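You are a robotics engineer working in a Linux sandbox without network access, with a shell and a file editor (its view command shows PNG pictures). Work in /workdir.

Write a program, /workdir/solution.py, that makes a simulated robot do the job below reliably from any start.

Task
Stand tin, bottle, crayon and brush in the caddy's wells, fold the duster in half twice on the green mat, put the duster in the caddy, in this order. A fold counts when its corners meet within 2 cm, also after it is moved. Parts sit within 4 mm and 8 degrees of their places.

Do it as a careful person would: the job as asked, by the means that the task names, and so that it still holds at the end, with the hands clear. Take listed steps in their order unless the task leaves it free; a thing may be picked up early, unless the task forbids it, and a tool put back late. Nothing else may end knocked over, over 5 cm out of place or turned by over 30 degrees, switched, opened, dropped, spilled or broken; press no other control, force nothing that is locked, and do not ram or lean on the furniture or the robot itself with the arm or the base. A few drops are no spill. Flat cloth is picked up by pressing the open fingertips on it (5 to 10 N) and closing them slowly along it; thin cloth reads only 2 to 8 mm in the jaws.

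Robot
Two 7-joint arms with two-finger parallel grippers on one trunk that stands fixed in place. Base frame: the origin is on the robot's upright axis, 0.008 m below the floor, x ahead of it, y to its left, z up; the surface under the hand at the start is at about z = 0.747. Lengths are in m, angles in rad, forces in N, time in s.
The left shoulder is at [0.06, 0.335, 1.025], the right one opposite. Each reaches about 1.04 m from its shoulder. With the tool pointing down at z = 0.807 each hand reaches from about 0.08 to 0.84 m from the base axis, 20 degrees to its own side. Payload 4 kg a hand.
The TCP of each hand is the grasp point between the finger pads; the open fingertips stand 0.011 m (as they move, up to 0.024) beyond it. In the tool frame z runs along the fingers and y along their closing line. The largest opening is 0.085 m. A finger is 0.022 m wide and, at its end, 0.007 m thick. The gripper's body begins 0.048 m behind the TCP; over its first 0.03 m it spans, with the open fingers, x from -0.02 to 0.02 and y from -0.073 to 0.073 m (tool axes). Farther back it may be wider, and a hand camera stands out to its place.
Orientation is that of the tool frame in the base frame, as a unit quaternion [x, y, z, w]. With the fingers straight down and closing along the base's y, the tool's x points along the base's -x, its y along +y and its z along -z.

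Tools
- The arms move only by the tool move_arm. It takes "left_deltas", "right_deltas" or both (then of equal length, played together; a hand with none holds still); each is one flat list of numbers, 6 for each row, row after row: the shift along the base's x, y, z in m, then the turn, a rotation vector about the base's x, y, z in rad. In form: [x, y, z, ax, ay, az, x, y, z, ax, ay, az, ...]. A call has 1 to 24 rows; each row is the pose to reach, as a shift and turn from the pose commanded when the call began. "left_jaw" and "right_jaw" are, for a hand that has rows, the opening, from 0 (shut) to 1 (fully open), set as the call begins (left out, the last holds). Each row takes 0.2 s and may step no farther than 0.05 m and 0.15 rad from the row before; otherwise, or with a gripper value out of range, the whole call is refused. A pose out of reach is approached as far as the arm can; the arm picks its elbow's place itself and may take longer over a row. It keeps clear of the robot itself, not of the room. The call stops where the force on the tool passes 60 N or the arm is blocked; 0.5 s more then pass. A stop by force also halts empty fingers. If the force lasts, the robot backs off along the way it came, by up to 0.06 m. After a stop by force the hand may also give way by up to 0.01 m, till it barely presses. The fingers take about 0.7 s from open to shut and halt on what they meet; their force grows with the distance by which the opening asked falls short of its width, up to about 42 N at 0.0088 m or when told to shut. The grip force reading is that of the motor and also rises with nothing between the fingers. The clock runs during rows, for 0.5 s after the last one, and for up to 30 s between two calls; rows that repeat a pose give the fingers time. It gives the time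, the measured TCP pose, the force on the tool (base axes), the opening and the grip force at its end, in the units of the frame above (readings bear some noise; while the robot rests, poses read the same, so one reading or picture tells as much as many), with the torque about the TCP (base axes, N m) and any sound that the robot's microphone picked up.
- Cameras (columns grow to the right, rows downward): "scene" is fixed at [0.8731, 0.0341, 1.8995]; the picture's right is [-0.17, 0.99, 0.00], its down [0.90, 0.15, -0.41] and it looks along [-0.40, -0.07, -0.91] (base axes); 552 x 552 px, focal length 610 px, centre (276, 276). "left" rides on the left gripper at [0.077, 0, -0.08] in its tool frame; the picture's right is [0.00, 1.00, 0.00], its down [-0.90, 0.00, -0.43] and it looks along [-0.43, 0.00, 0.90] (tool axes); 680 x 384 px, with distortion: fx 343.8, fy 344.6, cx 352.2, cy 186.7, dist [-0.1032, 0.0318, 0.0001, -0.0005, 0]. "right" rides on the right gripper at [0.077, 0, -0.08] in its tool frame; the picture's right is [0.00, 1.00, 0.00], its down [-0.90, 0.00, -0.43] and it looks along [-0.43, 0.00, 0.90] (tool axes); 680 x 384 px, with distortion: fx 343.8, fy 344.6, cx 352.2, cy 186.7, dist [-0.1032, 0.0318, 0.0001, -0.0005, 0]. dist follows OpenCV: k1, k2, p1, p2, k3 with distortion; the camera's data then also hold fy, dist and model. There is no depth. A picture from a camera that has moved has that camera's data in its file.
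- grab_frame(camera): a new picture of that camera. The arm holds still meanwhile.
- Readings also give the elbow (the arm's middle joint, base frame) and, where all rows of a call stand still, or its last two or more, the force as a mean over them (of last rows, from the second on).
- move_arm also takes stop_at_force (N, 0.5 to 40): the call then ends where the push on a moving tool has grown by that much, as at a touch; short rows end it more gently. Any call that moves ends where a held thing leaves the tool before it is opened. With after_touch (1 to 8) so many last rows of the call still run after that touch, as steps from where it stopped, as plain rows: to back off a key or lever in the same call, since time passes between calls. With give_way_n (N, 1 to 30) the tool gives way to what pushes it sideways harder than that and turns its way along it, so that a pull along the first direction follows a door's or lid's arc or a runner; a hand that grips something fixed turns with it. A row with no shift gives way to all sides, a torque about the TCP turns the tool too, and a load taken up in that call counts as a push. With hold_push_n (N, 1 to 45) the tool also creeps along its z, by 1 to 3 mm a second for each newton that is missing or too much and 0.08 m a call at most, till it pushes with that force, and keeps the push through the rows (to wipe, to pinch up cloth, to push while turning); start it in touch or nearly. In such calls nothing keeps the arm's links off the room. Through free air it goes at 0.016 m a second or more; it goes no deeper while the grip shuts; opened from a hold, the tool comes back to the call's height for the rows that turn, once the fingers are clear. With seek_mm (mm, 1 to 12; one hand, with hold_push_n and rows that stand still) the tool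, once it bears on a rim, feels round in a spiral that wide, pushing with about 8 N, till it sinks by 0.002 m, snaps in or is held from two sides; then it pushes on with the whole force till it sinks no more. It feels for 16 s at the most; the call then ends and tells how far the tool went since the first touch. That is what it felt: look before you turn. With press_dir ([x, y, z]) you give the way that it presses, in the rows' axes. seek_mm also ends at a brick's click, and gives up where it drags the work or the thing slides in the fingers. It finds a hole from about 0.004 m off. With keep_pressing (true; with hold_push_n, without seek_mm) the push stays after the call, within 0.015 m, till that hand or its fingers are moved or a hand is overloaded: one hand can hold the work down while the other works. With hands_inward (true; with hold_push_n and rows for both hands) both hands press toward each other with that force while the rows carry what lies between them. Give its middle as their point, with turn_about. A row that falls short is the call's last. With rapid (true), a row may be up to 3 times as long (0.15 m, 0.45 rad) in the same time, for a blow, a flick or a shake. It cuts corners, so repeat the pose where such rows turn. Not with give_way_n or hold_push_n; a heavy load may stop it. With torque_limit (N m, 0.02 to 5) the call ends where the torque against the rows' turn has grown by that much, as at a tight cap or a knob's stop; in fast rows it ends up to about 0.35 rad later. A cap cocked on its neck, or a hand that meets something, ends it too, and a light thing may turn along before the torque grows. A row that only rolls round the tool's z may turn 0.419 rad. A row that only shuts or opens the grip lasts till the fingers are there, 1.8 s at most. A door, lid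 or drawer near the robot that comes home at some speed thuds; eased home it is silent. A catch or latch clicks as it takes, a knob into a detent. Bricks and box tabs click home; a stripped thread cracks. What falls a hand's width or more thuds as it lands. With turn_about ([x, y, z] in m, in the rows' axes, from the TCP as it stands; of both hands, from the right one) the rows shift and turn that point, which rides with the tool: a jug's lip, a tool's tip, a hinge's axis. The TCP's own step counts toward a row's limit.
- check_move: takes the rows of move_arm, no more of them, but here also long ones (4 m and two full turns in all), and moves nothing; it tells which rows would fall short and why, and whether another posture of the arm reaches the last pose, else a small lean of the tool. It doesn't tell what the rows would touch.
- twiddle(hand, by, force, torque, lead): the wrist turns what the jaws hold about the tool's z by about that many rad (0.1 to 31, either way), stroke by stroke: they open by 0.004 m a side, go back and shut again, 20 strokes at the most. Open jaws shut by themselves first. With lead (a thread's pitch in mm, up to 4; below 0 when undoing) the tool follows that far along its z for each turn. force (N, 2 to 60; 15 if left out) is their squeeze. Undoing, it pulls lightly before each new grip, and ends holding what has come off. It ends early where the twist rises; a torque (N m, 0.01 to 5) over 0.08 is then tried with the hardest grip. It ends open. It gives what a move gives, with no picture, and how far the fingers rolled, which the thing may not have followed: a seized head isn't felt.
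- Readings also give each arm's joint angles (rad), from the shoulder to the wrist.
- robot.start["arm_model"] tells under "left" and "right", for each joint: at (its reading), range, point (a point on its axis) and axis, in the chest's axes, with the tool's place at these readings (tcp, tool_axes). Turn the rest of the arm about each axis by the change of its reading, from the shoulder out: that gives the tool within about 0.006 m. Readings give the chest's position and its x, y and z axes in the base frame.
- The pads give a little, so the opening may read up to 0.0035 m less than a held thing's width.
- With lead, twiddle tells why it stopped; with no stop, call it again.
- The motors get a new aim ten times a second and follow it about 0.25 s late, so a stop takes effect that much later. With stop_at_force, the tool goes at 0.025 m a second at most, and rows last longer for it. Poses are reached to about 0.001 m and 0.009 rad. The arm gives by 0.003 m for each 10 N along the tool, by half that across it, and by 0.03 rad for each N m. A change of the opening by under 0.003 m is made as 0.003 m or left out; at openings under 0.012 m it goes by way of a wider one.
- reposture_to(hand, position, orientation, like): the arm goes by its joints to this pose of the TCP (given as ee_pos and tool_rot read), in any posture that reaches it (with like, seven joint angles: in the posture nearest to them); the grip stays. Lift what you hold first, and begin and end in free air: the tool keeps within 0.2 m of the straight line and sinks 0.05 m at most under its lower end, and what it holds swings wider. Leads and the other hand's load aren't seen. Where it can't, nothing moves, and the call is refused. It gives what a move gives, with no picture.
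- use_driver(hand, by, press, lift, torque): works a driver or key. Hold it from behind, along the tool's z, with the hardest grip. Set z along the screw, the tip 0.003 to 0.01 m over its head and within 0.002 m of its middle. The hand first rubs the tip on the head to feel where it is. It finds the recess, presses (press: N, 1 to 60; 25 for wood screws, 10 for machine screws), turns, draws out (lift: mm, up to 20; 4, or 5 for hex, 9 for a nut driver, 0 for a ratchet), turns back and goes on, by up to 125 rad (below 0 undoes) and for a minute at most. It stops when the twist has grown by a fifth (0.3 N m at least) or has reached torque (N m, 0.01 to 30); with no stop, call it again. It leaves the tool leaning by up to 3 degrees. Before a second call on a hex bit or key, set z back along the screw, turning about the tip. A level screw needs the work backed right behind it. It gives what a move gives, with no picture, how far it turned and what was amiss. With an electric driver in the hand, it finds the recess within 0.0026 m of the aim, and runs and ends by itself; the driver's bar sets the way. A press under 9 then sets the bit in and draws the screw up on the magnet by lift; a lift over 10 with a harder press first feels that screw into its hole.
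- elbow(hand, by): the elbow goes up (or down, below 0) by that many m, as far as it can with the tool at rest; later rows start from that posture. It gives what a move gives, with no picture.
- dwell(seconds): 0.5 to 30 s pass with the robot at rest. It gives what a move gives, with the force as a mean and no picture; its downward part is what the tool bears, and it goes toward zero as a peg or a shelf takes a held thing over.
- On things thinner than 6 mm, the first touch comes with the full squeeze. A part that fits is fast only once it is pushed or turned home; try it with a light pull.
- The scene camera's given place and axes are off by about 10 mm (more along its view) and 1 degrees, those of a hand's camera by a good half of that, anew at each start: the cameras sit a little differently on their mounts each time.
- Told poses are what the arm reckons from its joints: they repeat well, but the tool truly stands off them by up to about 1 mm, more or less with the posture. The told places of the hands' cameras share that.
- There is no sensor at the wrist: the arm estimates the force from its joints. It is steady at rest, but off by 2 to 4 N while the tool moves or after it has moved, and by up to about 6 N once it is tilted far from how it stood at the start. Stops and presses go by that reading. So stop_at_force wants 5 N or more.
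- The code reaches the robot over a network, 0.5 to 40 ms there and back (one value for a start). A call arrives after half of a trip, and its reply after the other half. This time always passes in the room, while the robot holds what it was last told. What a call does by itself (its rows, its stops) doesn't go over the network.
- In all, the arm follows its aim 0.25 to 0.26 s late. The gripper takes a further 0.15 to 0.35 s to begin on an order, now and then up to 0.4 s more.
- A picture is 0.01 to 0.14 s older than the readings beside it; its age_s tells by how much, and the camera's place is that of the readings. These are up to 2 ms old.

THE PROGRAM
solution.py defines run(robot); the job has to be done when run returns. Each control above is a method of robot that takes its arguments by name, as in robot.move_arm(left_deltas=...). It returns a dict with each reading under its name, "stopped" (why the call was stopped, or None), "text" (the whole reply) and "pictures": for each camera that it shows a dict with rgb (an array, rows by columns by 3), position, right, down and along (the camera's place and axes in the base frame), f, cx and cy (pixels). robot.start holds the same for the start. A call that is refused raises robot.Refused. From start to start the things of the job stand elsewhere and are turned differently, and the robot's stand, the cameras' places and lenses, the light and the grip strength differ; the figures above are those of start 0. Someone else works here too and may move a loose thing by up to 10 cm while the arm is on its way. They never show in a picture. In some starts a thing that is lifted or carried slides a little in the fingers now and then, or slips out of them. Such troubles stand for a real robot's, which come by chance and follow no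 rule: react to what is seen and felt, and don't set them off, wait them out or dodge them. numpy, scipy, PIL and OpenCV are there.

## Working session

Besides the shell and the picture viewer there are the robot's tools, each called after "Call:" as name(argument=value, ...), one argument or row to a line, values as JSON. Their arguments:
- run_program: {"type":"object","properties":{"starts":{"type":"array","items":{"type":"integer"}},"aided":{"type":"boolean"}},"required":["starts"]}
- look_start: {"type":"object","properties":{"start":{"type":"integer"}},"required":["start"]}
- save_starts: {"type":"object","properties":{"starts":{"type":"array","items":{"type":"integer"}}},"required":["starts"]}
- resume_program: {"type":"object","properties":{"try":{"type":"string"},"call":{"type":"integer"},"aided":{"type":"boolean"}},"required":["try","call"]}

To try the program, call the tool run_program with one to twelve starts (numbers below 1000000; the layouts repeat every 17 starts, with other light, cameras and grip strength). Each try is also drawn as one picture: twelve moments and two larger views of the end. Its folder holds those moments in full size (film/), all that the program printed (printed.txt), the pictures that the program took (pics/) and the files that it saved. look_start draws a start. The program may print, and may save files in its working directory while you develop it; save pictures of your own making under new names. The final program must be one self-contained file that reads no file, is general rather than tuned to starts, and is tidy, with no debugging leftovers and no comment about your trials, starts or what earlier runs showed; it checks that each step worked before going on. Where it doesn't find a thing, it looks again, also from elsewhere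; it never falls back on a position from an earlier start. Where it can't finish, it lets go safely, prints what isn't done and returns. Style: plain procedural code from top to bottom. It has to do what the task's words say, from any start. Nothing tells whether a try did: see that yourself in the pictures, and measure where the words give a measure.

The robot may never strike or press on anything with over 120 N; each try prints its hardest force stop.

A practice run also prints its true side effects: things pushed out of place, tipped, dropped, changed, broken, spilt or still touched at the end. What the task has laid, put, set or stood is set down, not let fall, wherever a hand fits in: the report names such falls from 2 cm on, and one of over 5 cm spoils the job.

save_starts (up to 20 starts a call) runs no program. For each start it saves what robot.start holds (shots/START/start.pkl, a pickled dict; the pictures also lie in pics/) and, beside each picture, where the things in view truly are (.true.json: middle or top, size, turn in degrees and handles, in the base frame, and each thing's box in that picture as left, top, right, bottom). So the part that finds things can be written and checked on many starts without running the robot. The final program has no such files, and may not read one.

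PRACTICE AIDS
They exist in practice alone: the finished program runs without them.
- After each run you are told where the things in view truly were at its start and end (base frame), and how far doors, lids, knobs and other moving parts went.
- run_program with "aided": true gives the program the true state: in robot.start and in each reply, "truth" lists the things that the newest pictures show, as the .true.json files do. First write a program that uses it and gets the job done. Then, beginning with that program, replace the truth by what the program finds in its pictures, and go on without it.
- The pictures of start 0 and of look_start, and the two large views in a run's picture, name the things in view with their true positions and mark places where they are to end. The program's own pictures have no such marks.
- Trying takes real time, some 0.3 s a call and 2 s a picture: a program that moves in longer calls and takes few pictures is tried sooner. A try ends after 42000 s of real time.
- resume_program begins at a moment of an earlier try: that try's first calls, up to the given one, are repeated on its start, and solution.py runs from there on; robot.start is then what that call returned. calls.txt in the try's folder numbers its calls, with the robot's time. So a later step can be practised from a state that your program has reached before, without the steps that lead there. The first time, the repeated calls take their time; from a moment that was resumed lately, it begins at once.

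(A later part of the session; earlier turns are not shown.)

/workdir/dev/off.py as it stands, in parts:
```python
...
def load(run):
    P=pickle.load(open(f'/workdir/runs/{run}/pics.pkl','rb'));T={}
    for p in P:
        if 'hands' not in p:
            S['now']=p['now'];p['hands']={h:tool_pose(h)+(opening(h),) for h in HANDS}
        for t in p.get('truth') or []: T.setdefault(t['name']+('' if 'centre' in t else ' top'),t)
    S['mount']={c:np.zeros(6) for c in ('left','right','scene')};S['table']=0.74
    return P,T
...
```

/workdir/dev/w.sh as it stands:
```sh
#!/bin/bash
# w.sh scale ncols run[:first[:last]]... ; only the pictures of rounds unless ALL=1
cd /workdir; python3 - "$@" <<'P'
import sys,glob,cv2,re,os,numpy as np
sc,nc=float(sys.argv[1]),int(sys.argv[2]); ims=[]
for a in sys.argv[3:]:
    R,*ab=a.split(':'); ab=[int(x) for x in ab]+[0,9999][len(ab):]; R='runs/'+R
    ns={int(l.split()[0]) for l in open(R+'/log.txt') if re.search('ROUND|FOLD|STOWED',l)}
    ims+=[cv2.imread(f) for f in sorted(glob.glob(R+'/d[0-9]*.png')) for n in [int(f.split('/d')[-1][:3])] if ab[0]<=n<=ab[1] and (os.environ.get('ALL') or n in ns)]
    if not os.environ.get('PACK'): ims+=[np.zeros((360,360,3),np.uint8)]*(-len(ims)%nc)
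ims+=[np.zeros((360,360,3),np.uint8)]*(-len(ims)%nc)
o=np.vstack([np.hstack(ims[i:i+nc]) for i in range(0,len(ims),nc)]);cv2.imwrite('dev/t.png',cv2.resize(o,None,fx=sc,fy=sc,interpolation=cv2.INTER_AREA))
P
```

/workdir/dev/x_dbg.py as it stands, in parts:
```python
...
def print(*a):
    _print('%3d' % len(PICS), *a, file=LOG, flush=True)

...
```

View /workdir/dev/t.png

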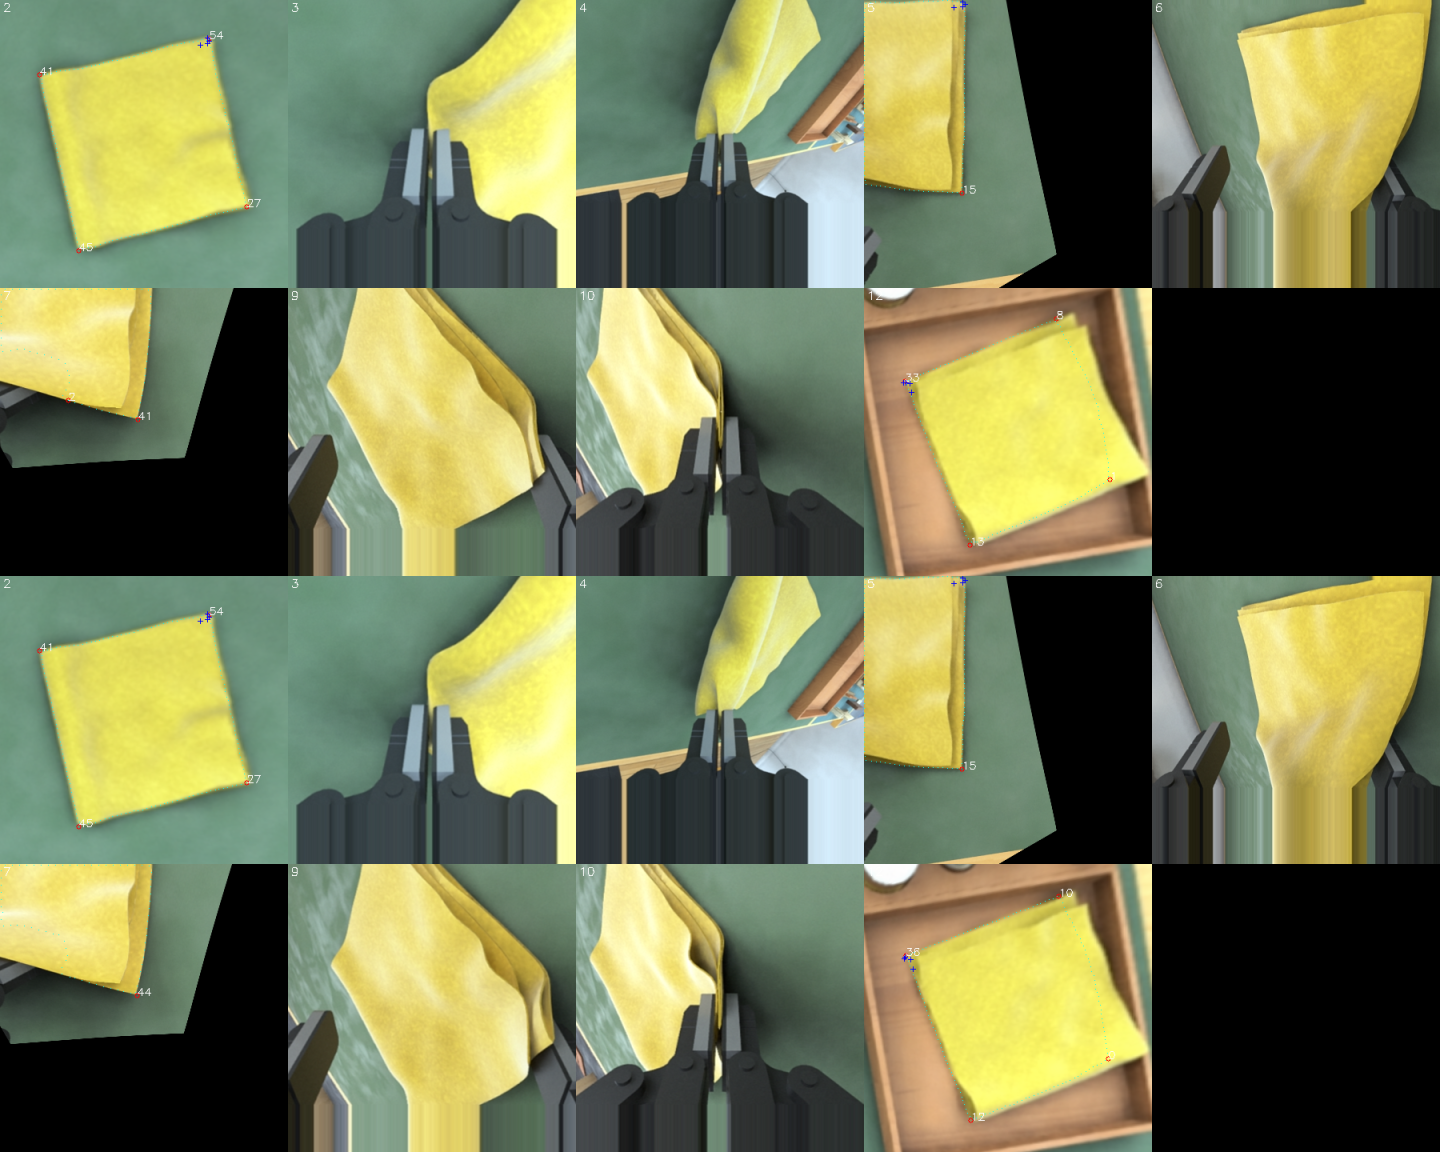

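```bash
cd /workdir; python3 - <<'P'
import glob,re,cv2,numpy as np
rows=[]
for R in sorted(glob.glob('runs/051_*')):
    L=open(R+'/log.txt').read().split('\n')
    acts=[];ims=[]
    for l in L:
        if 'FLAT' in l or 'FOLD' in l: break
        if 'ROUND' in l:
            acts.append(l.split('area ')[1].split()[0]); ims.append(cv2.imread(R+'/d%03d.png'%int(l.split()[0])))
        m=re.search('by hem over|by hem|kite|fetch|untuck|uncurl',l)
        if m and acts: acts[-1]+={'by hem over':'O','by hem':'H','kite':'K','fetch':'F','untuck':'t','uncurl':'c'}[m.group()]
    print(R[-8:],' '.join(acts))
    if ims: rows.append(np.hstack([cv2.resize(i,(180,180),interpolation=cv2.INTER_AREA) for i in (ims+[np.zeros((360,360,3),np.uint8)]*9)[:9]]))
cv2.imwrite('dev/t.png',np.vstack(rows))
P
```

```text
start100 0.24ttK 0.36H 0.32 0.34K 0.29H 0.28F 0.39H 0.34ttK 0.47ttK 0.43H 0.50ttK 0.37H 0.78H 0.90 0.95 0.93 0.90O 0.72H 0.84 0.92c 0.92 0.95c 0.95 0.98
start101 0.19ttK 0.43K 0.31K 0.32 0.32H 0.35F 0.25tK 0.57H 0.71H 0.92 0.98c 0.94 0.97c 0.94H 0.40H 0.46tK 0.41H 0.65H 0.82 0.96 0.98 0.97 0.98
start102 0.23K 0.42 0.42H 0.37 0.39H 0.65H 0.92 0.99c 0.97 1.00
start103 0.24K 0.49H 0.48H 0.74H 0.94 0.99
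start104 0.22K 0.49H 0.60H 0.91 0.92cc 0.92O 0.79H 0.93 0.97cc 0.96 0.97cc 0.94H 0.93 0.98ct 0.97 0.97O 0.86 0.94c 0.91 0.96 0.97
start105 0.17K 0.39H 0.77H 0.87 0.91tt 0.95 0.95t 0.95H 0.93 0.96c 0.96 0.96O 0.94 0.98cc 0.95O 0.81 0.83 0.80H 0.93 0.97c 0.94 0.96c 0.95H 0.94 0.89ct 0.91H 0.90 0.95c 0.93 0.96c 0.93H 0.94 0.97c 0.94H 0.93 0.97
start106 0.22K 0.47H 0.64H 0.87 0.98
start107 0.23ttK 0.34H 0.59H 0.87 0.96t 0.98
start108 0.23K 0.32H 0.45K 0.55H 0.77H 0.95 0.98c 0.94O 0.32K 0.30K 0.38H 0.55K 0.49H 0.54ttK 0.60K 0.55 0.55 0.55H 0.57F 0.24K 0.50H 0.56H 0.59H 0.62H 0.62K 0.48H 0.48F 0.27ttK 0.41H 0.48H 0.40ttK 0.52K 0.53H 0.66H 0.88 0.68ttK 0.46K 0.22K 0.28K 0.39H
start109 0.24K 0.56H 0.95 1.00c 0.97 1.01c 0.97H 0.96 1.00c 0.95H 0.98 1.00c 0.96 1.00
start110 0.25K 0.58H 0.69H 0.81 0.87cct 0.89 0.89ct 0.87F 0.25ttK 0.44K 0.48K 0.20F 0.23tK 0.57H 0.89 0.94cc 0.94 0.98cc 0.96 0.98H 0.93 1.00tt 1.00 0.99O 0.83 0.85t 0.85 0.81O 0.73H 0.79 0.79 0.79F 0.25ttK 0.31 0.31H 0.33K 0.31F 0.35ttK 0.37H 0.43ttK
start111 
```

View /workdir/dev/t.png

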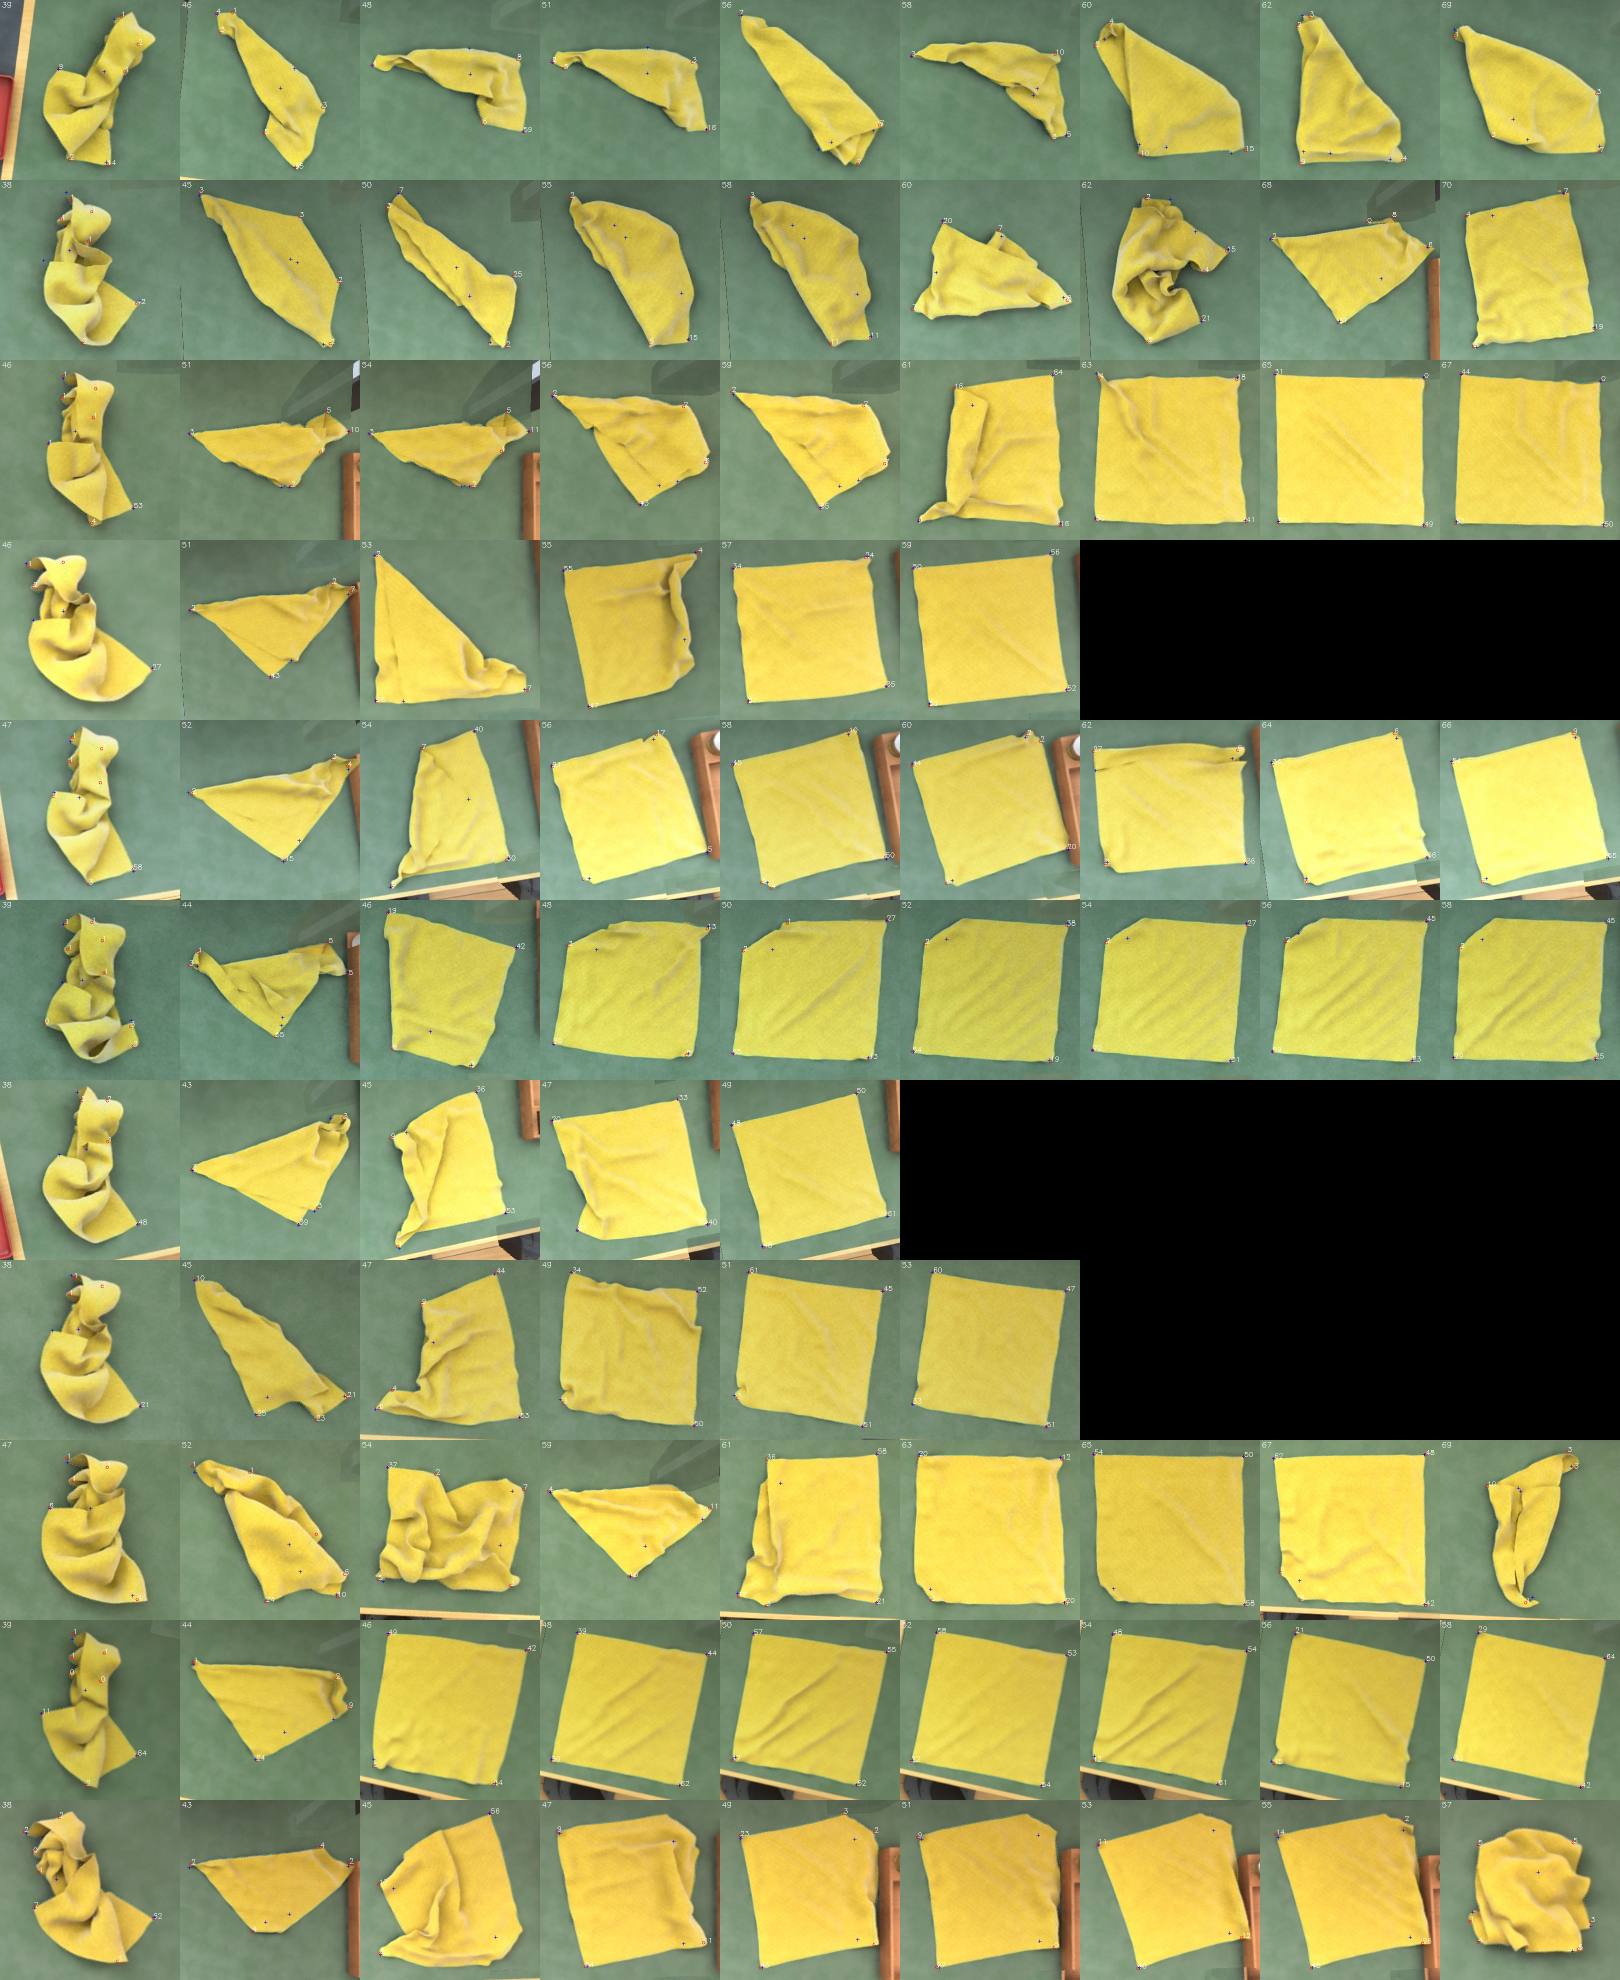

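```bash
cd /workdir; python3 - <<'P'
import glob,re,numpy as np,itertools
from scipy.optimize import least_squares
for n in (104,105,110,101,109):
    L=open('runs/051_start%d/log.txt'%n).read().split('\n'); c=None; out=[]
    for l in L:
        if 'FLAT' in l or 'FOLD' in l: break
        if 'duster area' in l:
            m=re.search(r'(\[\[.*\]\])',l); c=np.array(eval(m.group(1))) if m else None
        if 'ROUND' in l:
            a=float(l.split('area ')[1].split()[0])
            if a>.8:
                best=None
                for sg in (1,-1):
                    def sq(p): return p[:2]+.314/2**.5*np.array([[np.cos(p[2]+sg*k*np.pi/2),np.sin(p[2]+sg*k*np.pi/2)] for k in range(4)])
                    d=c[0]-c.mean(0); r=least_squares(lambda p:(sq(p)-c[:,:2]).ravel(),np.r_[c.mean(0)[:2],np.arctan2(d[1],d[0])],loss='cauchy',f_scale=.005)
                    if best is None or r.cost<best[0]: best=(r.cost,np.linalg.norm(r.fun.reshape(4,2),axis=1))
                out.append('\n  %.2f '%a+' '.join('%2d/%-2d'%(1000*e,1000*z) for e,z in zip(best[1],c[:,2]-c[:,2].min())))
            else: out.append(' (%.2f)'%a)
        m=re.search('by hem over|by hem|kite|fetch|untuck|uncurl',l)
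        if m and out: out[-1]+=' '+{'by hem over':'O','by hem':'H','kite':'K','fetch':'F','untuck':'t','uncurl':'c'}[m.group()]
        if 'pinched' in l and out and a>.8:
            for h,(p,w) in eval(l.split('pinched')[1]).items(): out[-1]+='[%d]'%np.argmin(np.linalg.norm(c[:,:2]-p,axis=1))
    print(n,''.join(out[:24]))
P
```

```text
104  (0.22) K (0.49) H (0.60) H
  0.91  0/8  26/0  13/0  58/0 
  0.92 12/5  27/0   2/0  17/0  c[1] c[3]
  0.92 25/5  30/0   1/0  34/0  O[0][1] (0.79) H
  0.93  2/0  23/9  13/7  30/19
  0.97  2/0  14/6   1/3  26/8  c[3] c[1]
  0.96  0/0  18/8   1/4  14/13
  0.97  0/0   3/9   1/5  12/15 c[3] c[1]
  0.94  3/0  19/13  5/6  12/13 H[0][3]
  0.93  2/0  14/15  7/8  24/14
  0.98  1/0   5/15  0/6  20/10 c[2] t
  0.97  0/0  14/15  2/8  18/11
  0.97  1/0  11/14  0/7  22/10 O[1][0]
  0.86 30/8   0/19 23/0  75/0 
  0.94  5/7   3/3   2/0  18/0  c[0]
  0.91  7/7   5/2   1/0  32/0 
  0.96  0/5   4/2   1/0  20/0 
  0.97  0/5   2/1   0/0  15/0 [3][2]
105  (0.17) K (0.39) H (0.77) H
  0.87  2/7  115/0   9/0  26/9 
  0.91  3/1  107/0   3/0  18/5  t t
  0.95  2/3  78/0   3/0  10/3 
  0.95  3/1  78/0   4/0   3/2  t
  0.95  2/3  59/0   3/0   5/2  H[2][3]
  0.93  0/2  73/0   1/3  15/0 
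  0.96  2/1  72/0   2/2   2/0  c[1]
  0.96  2/1  72/0   2/2   2/0 
  0.96  2/2  70/0   2/2   1/0  O[3][0]
  0.94  0/19 23/0   0/4  28/19
  0.98  1/1  21/0   1/3  32/14 c[1] c[3]
  0.95  0/0  33/0   0/3  24/16 O[3][2]
  0.81 13/4  96/12 48/0  37/9 
  0.83  0/0  67/6  46/15 44/6  (0.80) H
  0.93  3/0  33/14 14/0  10/0 
  0.97  0/3  12/12  0/4   1/0  c[1]
  0.94  2/2  31/16  2/3   0/0 
  0.96  0/3  14/13  1/3   5/0  c[1]
  0.95  3/2  41/22  2/3   2/0  H[3][0]
  0.94  1/5  19/17  1/2  67/0 
110  (0.25) K (0.58) H (0.69) H
  0.81  4/17 102/0  99/8  16/0 
  0.87 14/11 50/2  86/4  67/0  c[0] c t
  0.89 19/19 70/2  85/5   1/0 
  0.89  1/14 65/0  82/2   9/0  c[0] t
  0.87  1/17 64/0  81/4   7/0  F[1] (0.25) t t K (0.44) K (0.48) K (0.20) F (0.23) t K (0.57) H
  0.89  0/0  45/15 33/6  68/18
  0.94  0/0  40/8  22/5  46/18 c[3] c[1]
  0.94  1/0  30/16 30/5  41/25
  0.98  0/0  45/10 11/4  21/12 c[3] c[1]
  0.96  0/0  47/11 16/4  25/15
  0.98  0/0  43/10 12/5  19/12 H[3][0]
  0.93 45/0  59/15  1/6  19/13
  1.00  1/0  38/10  2/5  22/12 t t
  1.00  1/0  41/9   1/5  24/12
  0.99  4/0  41/9   2/5  20/12 O[1][2]
101  (0.19) t t K (0.43) K (0.31) K (0.32) (0.32) H (0.35) F (0.25) t K (0.57) H (0.71) H
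  0.92 18/3   0/0   2/6  23/4 
  0.98  0/3   0/0   1/5   3/10 c[3]
  0.94  2/3   1/0   3/5  30/19
  0.97  1/3   2/0   0/4   9/18 c[3]
  0.94  0/3   0/0  11/5  18/16 H[2][1] (0.40) H (0.46) t K (0.41) H (0.65) H
  0.82 34/9  30/0   0/8  40/11
  0.96  1/7   6/0   0/6  12/10
  0.98  0/6   3/0   0/5   6/9 
  0.97  1/5   3/0   0/5   7/10
  0.98  1/5   3/0   0/5   5/10[3][1]
109  (0.24) K (0.56) H
  0.95  2/2   8/6  29/26 24/0 
  1.00  2/0   3/3   1/9   6/0  c[2]
  0.97  3/0   3/3  20/19 18/0 
  1.01  2/0   1/3   1/12  2/0  c[2]
  0.97  3/0   2/3  16/19 20/0  H[1][0]
  0.96  3/0   6/0  10/16 11/0 
  1.00  1/0   2/0   2/13  3/0  c[2]
  0.95  3/0   7/0  16/20 16/0  H[0][3]
  0.98  8/4   3/0   6/17  5/3 
  1.00  1/4   0/0   1/12  0/0  c[2]
  0.96  0/4   4/0  16/17 10/0 
  1.00  1/4   0/0   1/11  0/0 [2][1]
```

```bash
cd /workdir; for a in 100:39:46 101:38:45 107:38:45 108:47:52; do n=${a%%:*}; b=${a#*:}; awk -v a=${b%:*} -v b=${b#*:} '$1>=a && $1<=b' runs/051_start$n/log.txt | grep -E "pinched|peek|untuck|kite|short|stop" | cut -c1-210; echo; done; ALL=1 dev/w.sh 0.75 7 051_start100:39:46 051_start101:38:45 051_start107:38:45 051_start108:47:52 051_start103:46:51
```

```text
 40    pinched {'left': ([0.462, 0.161], 0.002)}
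 41   peek [0.002, 0.0851] gaps [140, 211, 225, 191, 353, 62] z [20.  1. 35.  1.]
 42    untuck right [ 0.473 -0.05   0.737] 0.025
 43    untuck right [ 0.446 -0.036  0.737] 0.03
 44    kite None
 46    pinched {'right': ([0.617, -0.008], 0.0123), 'left': ([0.739, 0.124], 0.0024)}

 39    pinched {'left': ([0.392, 0.254], 0.0024)}
 40   peek [0.0024, 0.0853] gaps [163, 218, 249, 178, 366, 31] z [11.  1. 34.  0.]
 41    untuck right [0.411 0.081 0.733] 0.019
 42    untuck right [0.396 0.074 0.733] 0.015
 43    kite None

 39    pinched {'left': ([0.478, 0.077], 0.0021)}
 40   peek [0.0021, 0.0851] gaps [170, 285, 295, 150, 386, 29] z [ 2.  1. 35.  7.]
 41    untuck right [ 0.552 -0.081  0.747] 0.028
 42    untuck right [ 0.548 -0.077  0.747] 0.031
 43    kite None
 45    pinched {'left': ([0.765, 0.16], 0.0023), 'right': ([0.554, 0.075], 0.0016)}

 48    pinched {'left': ([0.605, 0.152], 0.0023)}
 49   peek [0.0023, 0.0851] gaps [130, 279, 85, 228, 62, 358] z [ 1.  4. 32. 11.]
 50    kite [324  63  44  44]
 52    pinched {'left': ([0.711, 0.121], 0.0021), 'right': ([0.553, 0.071], 0.0021)}
```

View /workdir/dev/t.png

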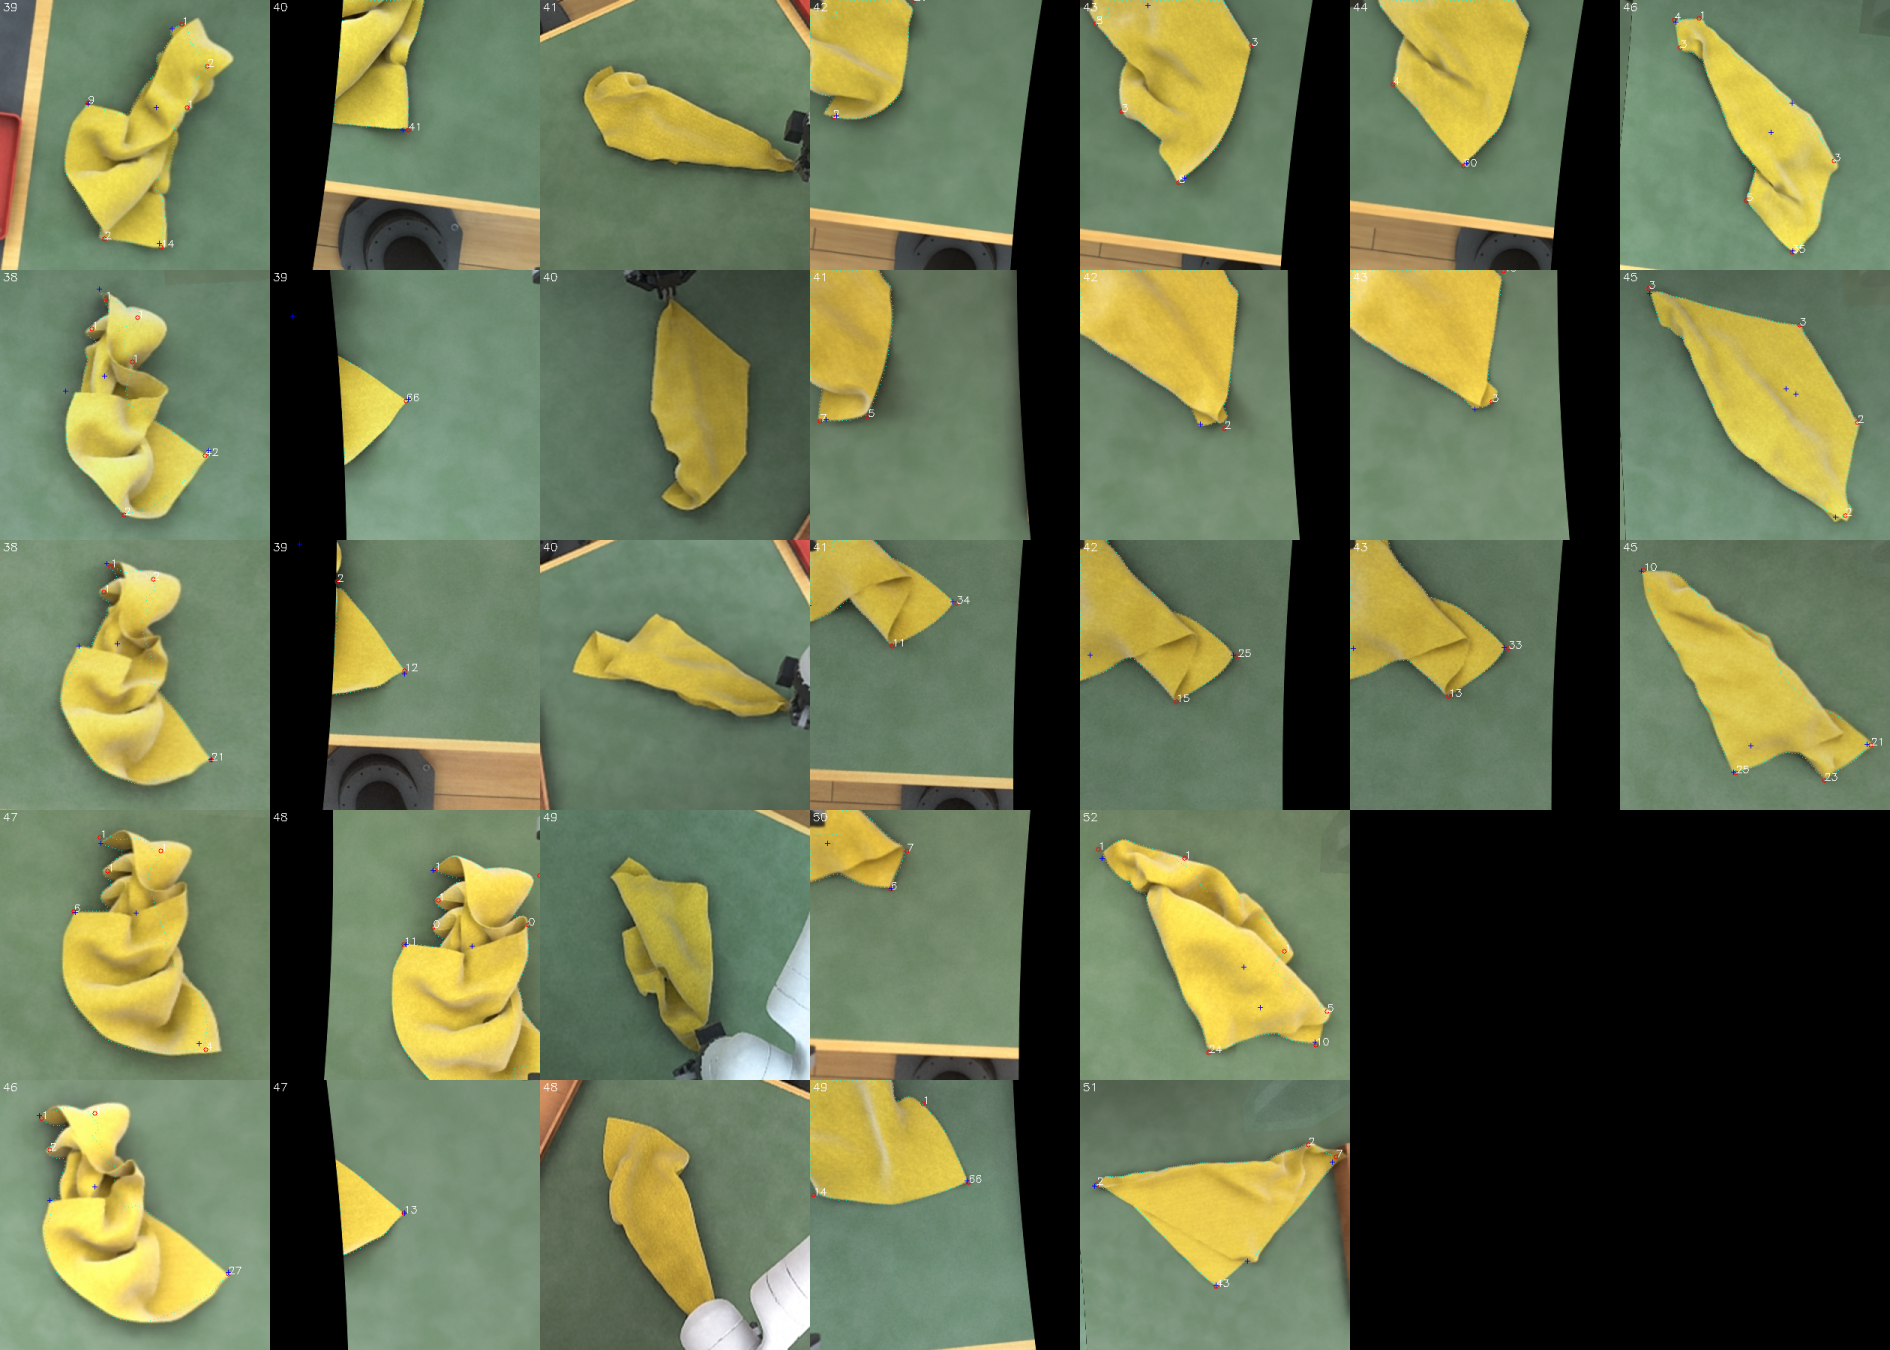

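```bash
cd /workdir/dev; sed -n 1,95p d_stand.py; sed -n 196,222p d_stand.py; sed -n 339,401p d_stand.py; sed -n 132,138p c_things.py; tail -25 ../runs/051_start111/log.txt | cut -c1-220
```

```text
# ---------------------------------------------------------------- getting to know the bench

def look_from(hand, target, distance, aside=0.0, lean=0.0):
    """A picture of the target, with the camera turned `aside` from the arm's own direction."""
    travel(hand, *viewpoint(hand, target, distance, bearing(target - SHOULDER[hand]) + aside, lean), JAW)
    return look(hand)


def survey(hand, round_=0):
    """Pictures from high up that together show the mat; each round looks from other places."""
    park(other_hand(hand))
    places = placed(S["mat"], [[-0.14 + 0.07 * (round_ % 2), y, 0] for y in (0.15, -0.12)])
    return [look_from(hand, place, 0.46, S["mat"][2] - bearing(place - SHOULDER[hand]) + 0.4 * round_, 0.3) for place in places]


def locate_caddy(views):
    """Find the caddy in these pictures or in new ones, and then in one from right above it."""
    for round_ in range(3):
        rough = rough_caddy(views)
        for _ in range(2):
            if rough is not None:
                view = look_from("right", at_height(rough, CADDY_TOP), 0.38, 0.5 * round_, 0.3)
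                frame = find_caddy(view)
                if frame is not None:
                    S["caddy"] = frame
                    return view
                rough = rough_caddy([view])
        views = survey("right", round_)
    raise RuntimeError("the caddy was not found")


def feel_table():
    """The mat's height from a light touch on the tray's floor, or None."""
    park("left")
    spot = placed(S["caddy"], TRAY + (TRAY_FLOOR + tip_reach(0) + 0.012) * UP)
    spot -= 0.05 * heading(bearing(spot - SHOULDER["right"]))
    travel("right", spot, reaching("right", spot + 0.1 * UP, tool_axes(0.0)), 0.0)
    touched = not shift("right", -0.024 * UP, speed=0.012, stop_at_force=6)
    height = tool_pose("right")[0][2] - tip_reach(0) + 0.0005 - TRAY_FLOOR
    return height if touched and abs(height - S["table"]) < 0.008 else None


def learn_bench():
    """Find mat, caddy and things, and work out how the cameras sit on the hands."""
    move(jaws={hand: JAW for hand in HANDS}, wait=2,
         **{hand: [(np.array([0.56, -0.23 * SENSE[hand], 1.16]), tool_axes(0, 0.45))] for hand in HANDS})
    overview = [look(hand) for hand in HANDS]
    S["mat"] = find_mat(overview)
    if S["mat"] is None:
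        S["mat"] = find_mat(overview + [look("scene")])
    if S["mat"] is None:
        raise RuntimeError("the green mat was not found")
    for round_ in range(3):
        park("left")
        views = [locate_caddy(overview)]
        views += [look_from("right", placed(S["caddy"], [0, y, CADDY_TOP]), 0.25, aside + 0.2 * round_)
                  for y, aside in ((0.09, -1.6), (-0.03, -0.2), (0.09, 1.1), (0.05, 2.3))]
        park("right")
        views += [look_from("left", at_height(S["caddy"], CADDY_TOP), 0.33, aside + 0.2 * round_) for aside in (1.3, 0, -1.6)]
        frame = calibrate(views, S["caddy"])
        if frame is not None:
            break
        S["mount"] = {camera: np.zeros(6) for camera in S["mount"]}
        S["table"] = TABLE_GUESS
    else:
        raise RuntimeError("the cameras could not be checked against the caddy")
    S["caddy"] = frame
    print('cal0', S["caddy"].round(4), round(S["table"], 4))  # DBG
    frame = calibrate(views, frame, feel_table())
    S["caddy"] = S["caddy"] if frame is None else frame
    S["mat"] = find_mat(overview)
    print('cal', S["caddy"].round(4), round(S["table"], 4), S["mat"].round(3), tr('caddy'))  # DBG
    views = overview + survey("right")
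    for name, thing in THINGS.items():
        S["poses"][name] = next(iter(likely_places(views[1:], thing, False)), None)
    note_duster(views)


def note_duster(views):
    """Remember where the duster lies, so that the fingers keep off it."""
    grid = level_grid(S["mat"], 0.55, 0.004, 0.008)
    on_mat = (np.abs(local(S["mat"], grid)[..., :2]) < MAT_HALF).all(-1)
    patch = largest_patch(ndimage.binary_opening((colour_map(views, "yellow", grid)[0] > 0.7) & on_mat, np.ones((2, 2))))
    heights = np.minimum(ndimage.distance_transform_edt(patch) * 0.006, 0.05)
    S["heap"] = (grid + heights[..., None] * UP)[::2, ::2][patch[::2, ::2]]


# ---------------------------------------------------------------- standing the things in their wells

def well_place(name, height):
    return placed(S["caddy"], [THINGS[name]["well"], WELL_ROW, height])


def look_at_thing(name, near, aside=-1.1):
    hand = "right" if np.linalg.norm((near - SHOULDER["right"])[:2]) < 0.85 else "left"
    park(other_hand(hand))
    return look_from(hand, at_height(near, 0.03), 0.22, aside)


def locate_thing(name):
    """The thing's pose from a close look; where it is not as last seen, search the whole mat for it."""
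    thing, last = THINGS[name], S["poses"][name]
    if last is not None:
        view = look_at_thing(name, middle_of(thing, last))
        pose = spot_thing(view, thing, middle_of(thing, last))
        if pose:
            return pose
    for round_ in range(3):
        views = survey(HANDS[round_ != 1], round_)
        note_duster(views)
        for fallen in (False, True):
            for guess in likely_places(views, thing, fallen):
                near = middle_of(thing, guess)
                view = look_at_thing(name, near, (-1.1, 1.1, 0.0)[round_])
                pose = spot_thing(view, thing, near)
                if pose:
                    return pose
    raise RuntimeError(f"the {name} was not found")


def let_go(hand, width):
    """Open the fingers a little and draw them back."""
    set_jaw(hand, width + 0.012, wait=3)
    shift(hand, -0.055 * tool_pose(hand)[1][:, 2] + 0.01 * UP, speed=0.1)


def check_caddy(target):
    """A close picture of this place on the caddy (in its own frame), which is looked for anew if it has moved."""
    park("left")
    for _ in range(3):
        view = look_from("right", placed(S["caddy"], target), 0.26, -0.6)
        frame, share = fit_caddy(view, S["caddy"], 14)
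        if share > 0.55:
            S["caddy"] = frame
            return view
        locate_caddy([view])
    raise RuntimeError("the caddy was lost from sight")


def is_seated(view, name):
    """Whether the picture shows the thing standing on the floor of its well."""
    thing = dict(THINGS[name], sunk=CADDY_TOP - WELL_FLOOR)
    home = (well_place(name, WELL_FLOOR), turn([0, 0, S["caddy"][2] + np.pi / 2]))
    pose, share = fit_thing(view, thing, home, np.array([0.001, 0.001, 0.0003, 0.01, 0.01, 0.02]), reaches=(4, 2.5, 2.5))
    score = likeness(view, thing, pose[0][None], pose[1])[0][0]
    top = pose[0] + (shape(thing)[0][-1][0] * [0.6, 0.6, 1]) @ pose[1].T
    coloured = sample(colours(view)[thing["profile"][-1][2]], project(view, top)).mean()
    print('   seated?', name, round(share, 2), round(score, 2), round(coloured, 2), (1000 * (pose[0] - home[0])).round(1), tr(name))  # DBG
    seated = share > 0.6 and score > 0.12 and coloured > 0.4 and np.linalg.norm(pose[0] - home[0]) < 0.0045 and pose[1][2, 2] > np.cos(0.14)
    if seated:
        S["poses"][name] = pose
    return seated


def stand_thing(name):
    """Stand one thing in its well; one that has fallen is first stood up on the mat."""
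    thing = THINGS[name]
    for _ in range(10):
        pose = S["poses"][name] = locate_thing(name)
        hand, (_, grip, width, end), to_well = plan_step(name, pose)
        print(name, S["now"]["time"], hand, to_well, 'merit', round(_, 2), 'lean', np.linalg.norm(split_turn(grip[1])[1]).round(2), 'yaws', round(split_turn(grip[1])[0], 2), round(split_turn(end[1])[0], 2))  # DBG
        park(other_hand(hand))
        if not take_thing(hand, name, grip, width):
            let_go(hand, width + 0.008)
            continue
        grip, held = tool_pose(hand), in_tool(hand, S["poses"][name])
        squared = turn(np.cross(held[1][:, 2], unit(held[1][:, 2] * [1, 0, 1]))) @ held[1]
        held = (middle_of(thing, held) * [1, 0, 1] - middle_of(thing, (0, squared)), squared)
        sight = seen_in_hand(look(hand), hand, thing, held)
        arrived = carry_thing(hand, name, held, end, CADDY_TOP - WELL_FLOOR + 0.015)
        done = arrived and to_well and insert_thing(hand, name, held, width, sight)
        if not done and opening(hand) > width - 0.005:
            if to_well or not arrived:
                spare = free_places(name, grip[0])[0] - np.r_[middle_of(thing, pose)[:2], body(thing, pose)[:, 2].min()]
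                end = (grip[0] + spare, grip[1])
                carry_thing(hand, name, held, end, 0.015)
            go(hand, end[0] + 0.02 * UP, end[1], speed=0.08)
            shift(hand, -0.026 * UP, speed=0.012, stop_at_force=6)
        S["poses"][name] = in_hand(hand, held)
        let_go(hand, width)
        if to_well and is_seated(check_caddy([thing["well"] / 2, WELL_ROW - 0.02, CADDY_TOP]), name):
            return
    raise RuntimeError(f"the {name} would not go into its well")
def ground(points):
    """The height over the mat of what a thing would rest on at these places."""
    inner = local(S["caddy"], points)
    on_caddy = (np.abs(inner[..., :2]) < CADDY_HALF).all(-1)
    return np.where((np.abs((inner - TRAY)[..., :2]) < TRAY_HALF).all(-1), TRAY_FLOOR, on_caddy * CADDY_TOP)


 53    spot [0.   0.   0.   0.   0.01 0.01 0.   0.  ] [0.]
 54    spot [0.01 0.   0.   0.   0.01 0.   0.   0.  ] [0.]
 57    spot [0.01 0.04 0.07 0.02 0.02 0.04 0.02 0.04] [0.]
 58    spot [0.04 0.01 0.01 0.05 0.02 0.02 0.01 0.02] [0.]
 59    spot [0.01 0.01 0.02 0.   0.02 0.   0.04 0.02] [0.]
 60    spot [0.01 0.02 0.01 0.03 0.01 0.01 0.01 0.  ] [0.]
 61    spot [0.15 0.01 0.02 0.04 0.   0.   0.   0.  ] [0.]
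 62    spot [0.   0.   0.   0.   0.   0.01 0.01 0.  ] [0.]
 65    spot [0.07 0.01 0.01 0.04 0.07 0.08 0.01 0.02] [0.]
 66    spot [0.05 0.09 0.06 0.06 0.07 0.08 0.02 0.02] [0.]
 67    spot [0.09 0.07 0.01 0.02 0.02 0.01 0.03 0.02] [0.]
 68    spot [0.06 0.08 0.15 0.05 0.02 0.04 0.07 0.03] [0.]
 69    spot [0.05 0.02 0.01 0.02 0.05 0.02 0.03 0.01] [0.]
 70    spot [0.17 0.03 0.03 0.03 0.07 0.07 0.07 0.04] [0.]
Traceback (most recent call last):
  File "solution.py", line 1871, in run
    stand_thing(name)
    ~~~~~~~~~~~^^^^^^
  File "solution.py", line 1111, in stand_thing
    pose = S["poses"][name] = locate_thing(name)
                              ~~~~~~~~~~~~^^^^^^
  File "solution.py", line 954, in locate_thing
    raise RuntimeError(f"the {name} was not found")
RuntimeError: the brush was not found
 70 FAILED the brush was not found
```

```bash
cd /workdir; grep -h "seated?" runs/051_start111/log.txt | cut -c1-150; echo; grep -h "seated? brush" runs/051_*/log.txt runs/031_*/log.txt | cut -c1-70; grep -h "seated? [tbc][ior][nta]" runs/051_*/log.txt | awk '{print $3,$4,$5,$6}' | sort | column -c 200; sed -n '/ brush [0-9]/,+14p' runs/051_start111/log.txt | head -24 | cut -c1-200; sed -n 154,188p dev/c_things.py; python3 - <<'P'
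import pickle,cv2,re
n=[int(l.split()[0]) for l in open('runs/051_start111/log.txt') if 'seated? brush' in l][0]
P=pickle.load(open('runs/051_start111/pics.pkl','rb'))
import numpy as np
cv2.imwrite('dev/t.png',np.hstack([P[n-1]['rgb'],P[n]['rgb']])[...,::-1])
P
```

```text
 20    seated? tin 0.54 0.13 0.0 [ 1.7 -1.7  0. ] [0.64, 0.081, 0.746] 72.0 0
 26    seated? tin 0.9 0.83 1.0 [0.5 0.8 0.1] [0.719, -0.121, 0.758] 64.0 0
 32    seated? bottle 0.95 0.19 1.0 [-0.  -0.1 -0.5] [0.724, -0.184, 0.783] -11.0 0
 39    seated? crayon 0.92 0.16 1.0 [-0.5  1.5 -0. ] [0.728, -0.234, 0.777] 69.0 0
 45    seated? brush 0.98 0.6 0.24 [ 0.5  1.4 -0.1] [0.734, -0.29, 0.76] 5.0 0

 37    seated? brush 1.0 0.97 1.0 [0.1 0.9 0.1] [0.645, -0.51, 0.765] 
 36    seated? brush 1.0 0.95 1.0 [ 0.1 -1.  -0.2] [0.564, -0.283, 0.7
 44    seated? brush 0.89 0.99 1.0 [-0.1 -0.2 -0.1] [0.575, -0.413, 0.
 44    seated? brush 0.96 0.99 1.0 [-0.7  0.7  0.1] [0.689, -0.374, 0.
 35    seated? brush 0.9 0.28 0.0 [ 0.6 -1.   0.2] [0.595, -0.208, 0.7
 45    seated? brush 0.91 0.95 1.0 [-0.2  1.7  0. ] [0.752, -0.342, 0.
 37    seated? brush 0.96 0.94 1.0 [ 0.4  0.7 -0.1] [0.689, -0.343, 0.
 36    seated? brush 1.0 0.91 1.0 [ 0.8 -0.9 -0.3] [0.624, -0.128, 0.7
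 36    seated? brush 1.0 0.98 1.0 [ 0.3  0.  -0.3] [0.772, -0.459, 0.7
 45    seated? brush 1.0 0.9 0.82 [-0.1 -0.1 -0.2] [0.711, -0.509, 0.7
 37    seated? brush 1.0 0.97 1.0 [ 0.9  0.9 -0.2] [0.65, -0.577, 0.77
 36    seated? brush 0.98 0.99 1.0 [-0.3  0.5 -0.1] [0.651, -0.322, 0.
 45    seated? brush 0.98 0.6 0.24 [ 0.5  1.4 -0.1] [0.734, -0.29, 0.7
 36    seated? brush 1.0 0.99 1.0 [ 0.1  0.2 -0. ] [0.413, -0.226, 0.7
 36    seated? brush 1.0 0.92 1.0 [-0.5 -1.2 -0.3] [0.425, -0.288, 0.7
 41    seated? brush 1.0 0.99 1.0 [-0.7  0.1 -0. ] [0.802, -0.195, 0.7
 41    seated? brush 1.0 0.99 1.0 [-0.4  1.   0.2] [0.645, -0.509, 0.7
 36    seated? brush 1.0 0.98 1.0 [-0.3  0.7 -0. ] [0.753, -0.344, 0.7
 36    seated? brush 1.0 0.9 1.0 [ 0.3 -0.5 -0.2] [0.623, -0.128, 0.77
 40 brush 197.9 right True merit 7.93 lean 0.0 yaws 0.86 -1.48
 41    take 0.52 [-0.2  0.1  0. ] [0.5 0.3 0.2]
 42    take 0.44 [0.6 0.5 0. ] [0.8 0.5 0.2]
 43    in hand 0.96 1 [ 0.3 -0.1 -0.8] [0.  0.1 0.1]
 44    caddy 0.68 [-0.4 -0.1  0.9]
 44    in hand 0.95 1 [-0.1 -0.1 -0.7] [ 0.  -0.3  0.2]
 44    held err [-0.2 -1.3 -0.3] tilt 1.5 0
 44    lowered 0.0124
 45    seated? brush 0.98 0.6 0.24 [ 0.5  1.4 -0.1] [0.734, -0.29, 0.76] 5.0 0
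 46    spot [0.14 0.01 0.06 0.08 0.01 0.01 0.01 0.01] [0.]
 49    spot [0.12 0.11 0.04 0.11 0.02 0.01 0.02 0.11] [0.]
 50    spot [0.04 0.04 0.02 0.   0.01 0.01 0.01 0.01] [0.]
 51    spot [0.04 0.01 0.02 0.01 0.01 0.01 0.   0.02] [0.]
 52    spot [0.01 0.01 0.01 0.02 0.02 0.02 0.02 0.01] [0.]
 53    spot [0.   0.   0.   0.   0.01 0.01 0.   0.  ] [0.]
def mat_places():
    """Places that cover the part of the mat which the arms reach."""
    return placed(S["mat"], [[x, y, 0] for x in np.arange(-0.30, 0.2, 0.08) for y in np.arange(-0.4, 0.41, 0.08)])


def rate_thing(view, thing, pose):
    """The pose fitted where the thing rests, and how well it then agrees with the picture (0 to 1)."""
    fits = []
    for tilt, weight in ((0.0, 1.0), (0.04, 0.75)):
        fitted, share = fit_thing(view, thing, pose, np.array([0.01, 0.01, 0, tilt, tilt, 0.3]))
        fits.append((weight * share ** 3 * likeness(view, thing, fitted[0][None], fitted[1])[0][0] ** 0.5, fitted))
        if not 0.06 < fits[0][0] < 0.5:
            break
    return max(fits, key=lambda fit: fit[0] * (fit[1][1][:, 2] @ pose[1][:, 2] > np.cos(0.15)))


def spot_thing(view, thing, near):
    """The pose of the thing where it stands or lies near this place in a close picture, or None."""
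    fits = [(0.2, None)]
    for fallen in (False, True):
        if max(fit[0] for fit in fits) < 0.6:
            fits += [rate_thing(view, thing, pose) for _, pose in search_thing([view], thing, [near], fallen)[:4]]
    print('   spot', np.round([f[0] for f in fits[1:]], 2), (max(fits, key=lambda fit: fit[0])[1] or [np.zeros(1)])[0].round(3))  # DBG
    return max(fits, key=lambda fit: fit[0])[1]


def likely_places(views, thing, fallen):
    """Where on the mat the thing seems to be in these pictures, likeliest first."""
    rated = [max((rate_thing(view, thing, pose) for view in views), key=lambda fit: fit[0]) + (score,)
             for score, pose in search_thing(views, thing, mat_places(), fallen)[:10] if score > 0.05]
    poses = []
    for _, pose, _ in sorted(rated, key=lambda each: -each[0] * each[2] ** 0.5):
        if all(np.linalg.norm(middle_of(thing, pose) - middle_of(thing, other)) > 0.03 for other in poses):
            poses.append(pose)
    return poses[:3]bash: column: command not found
```

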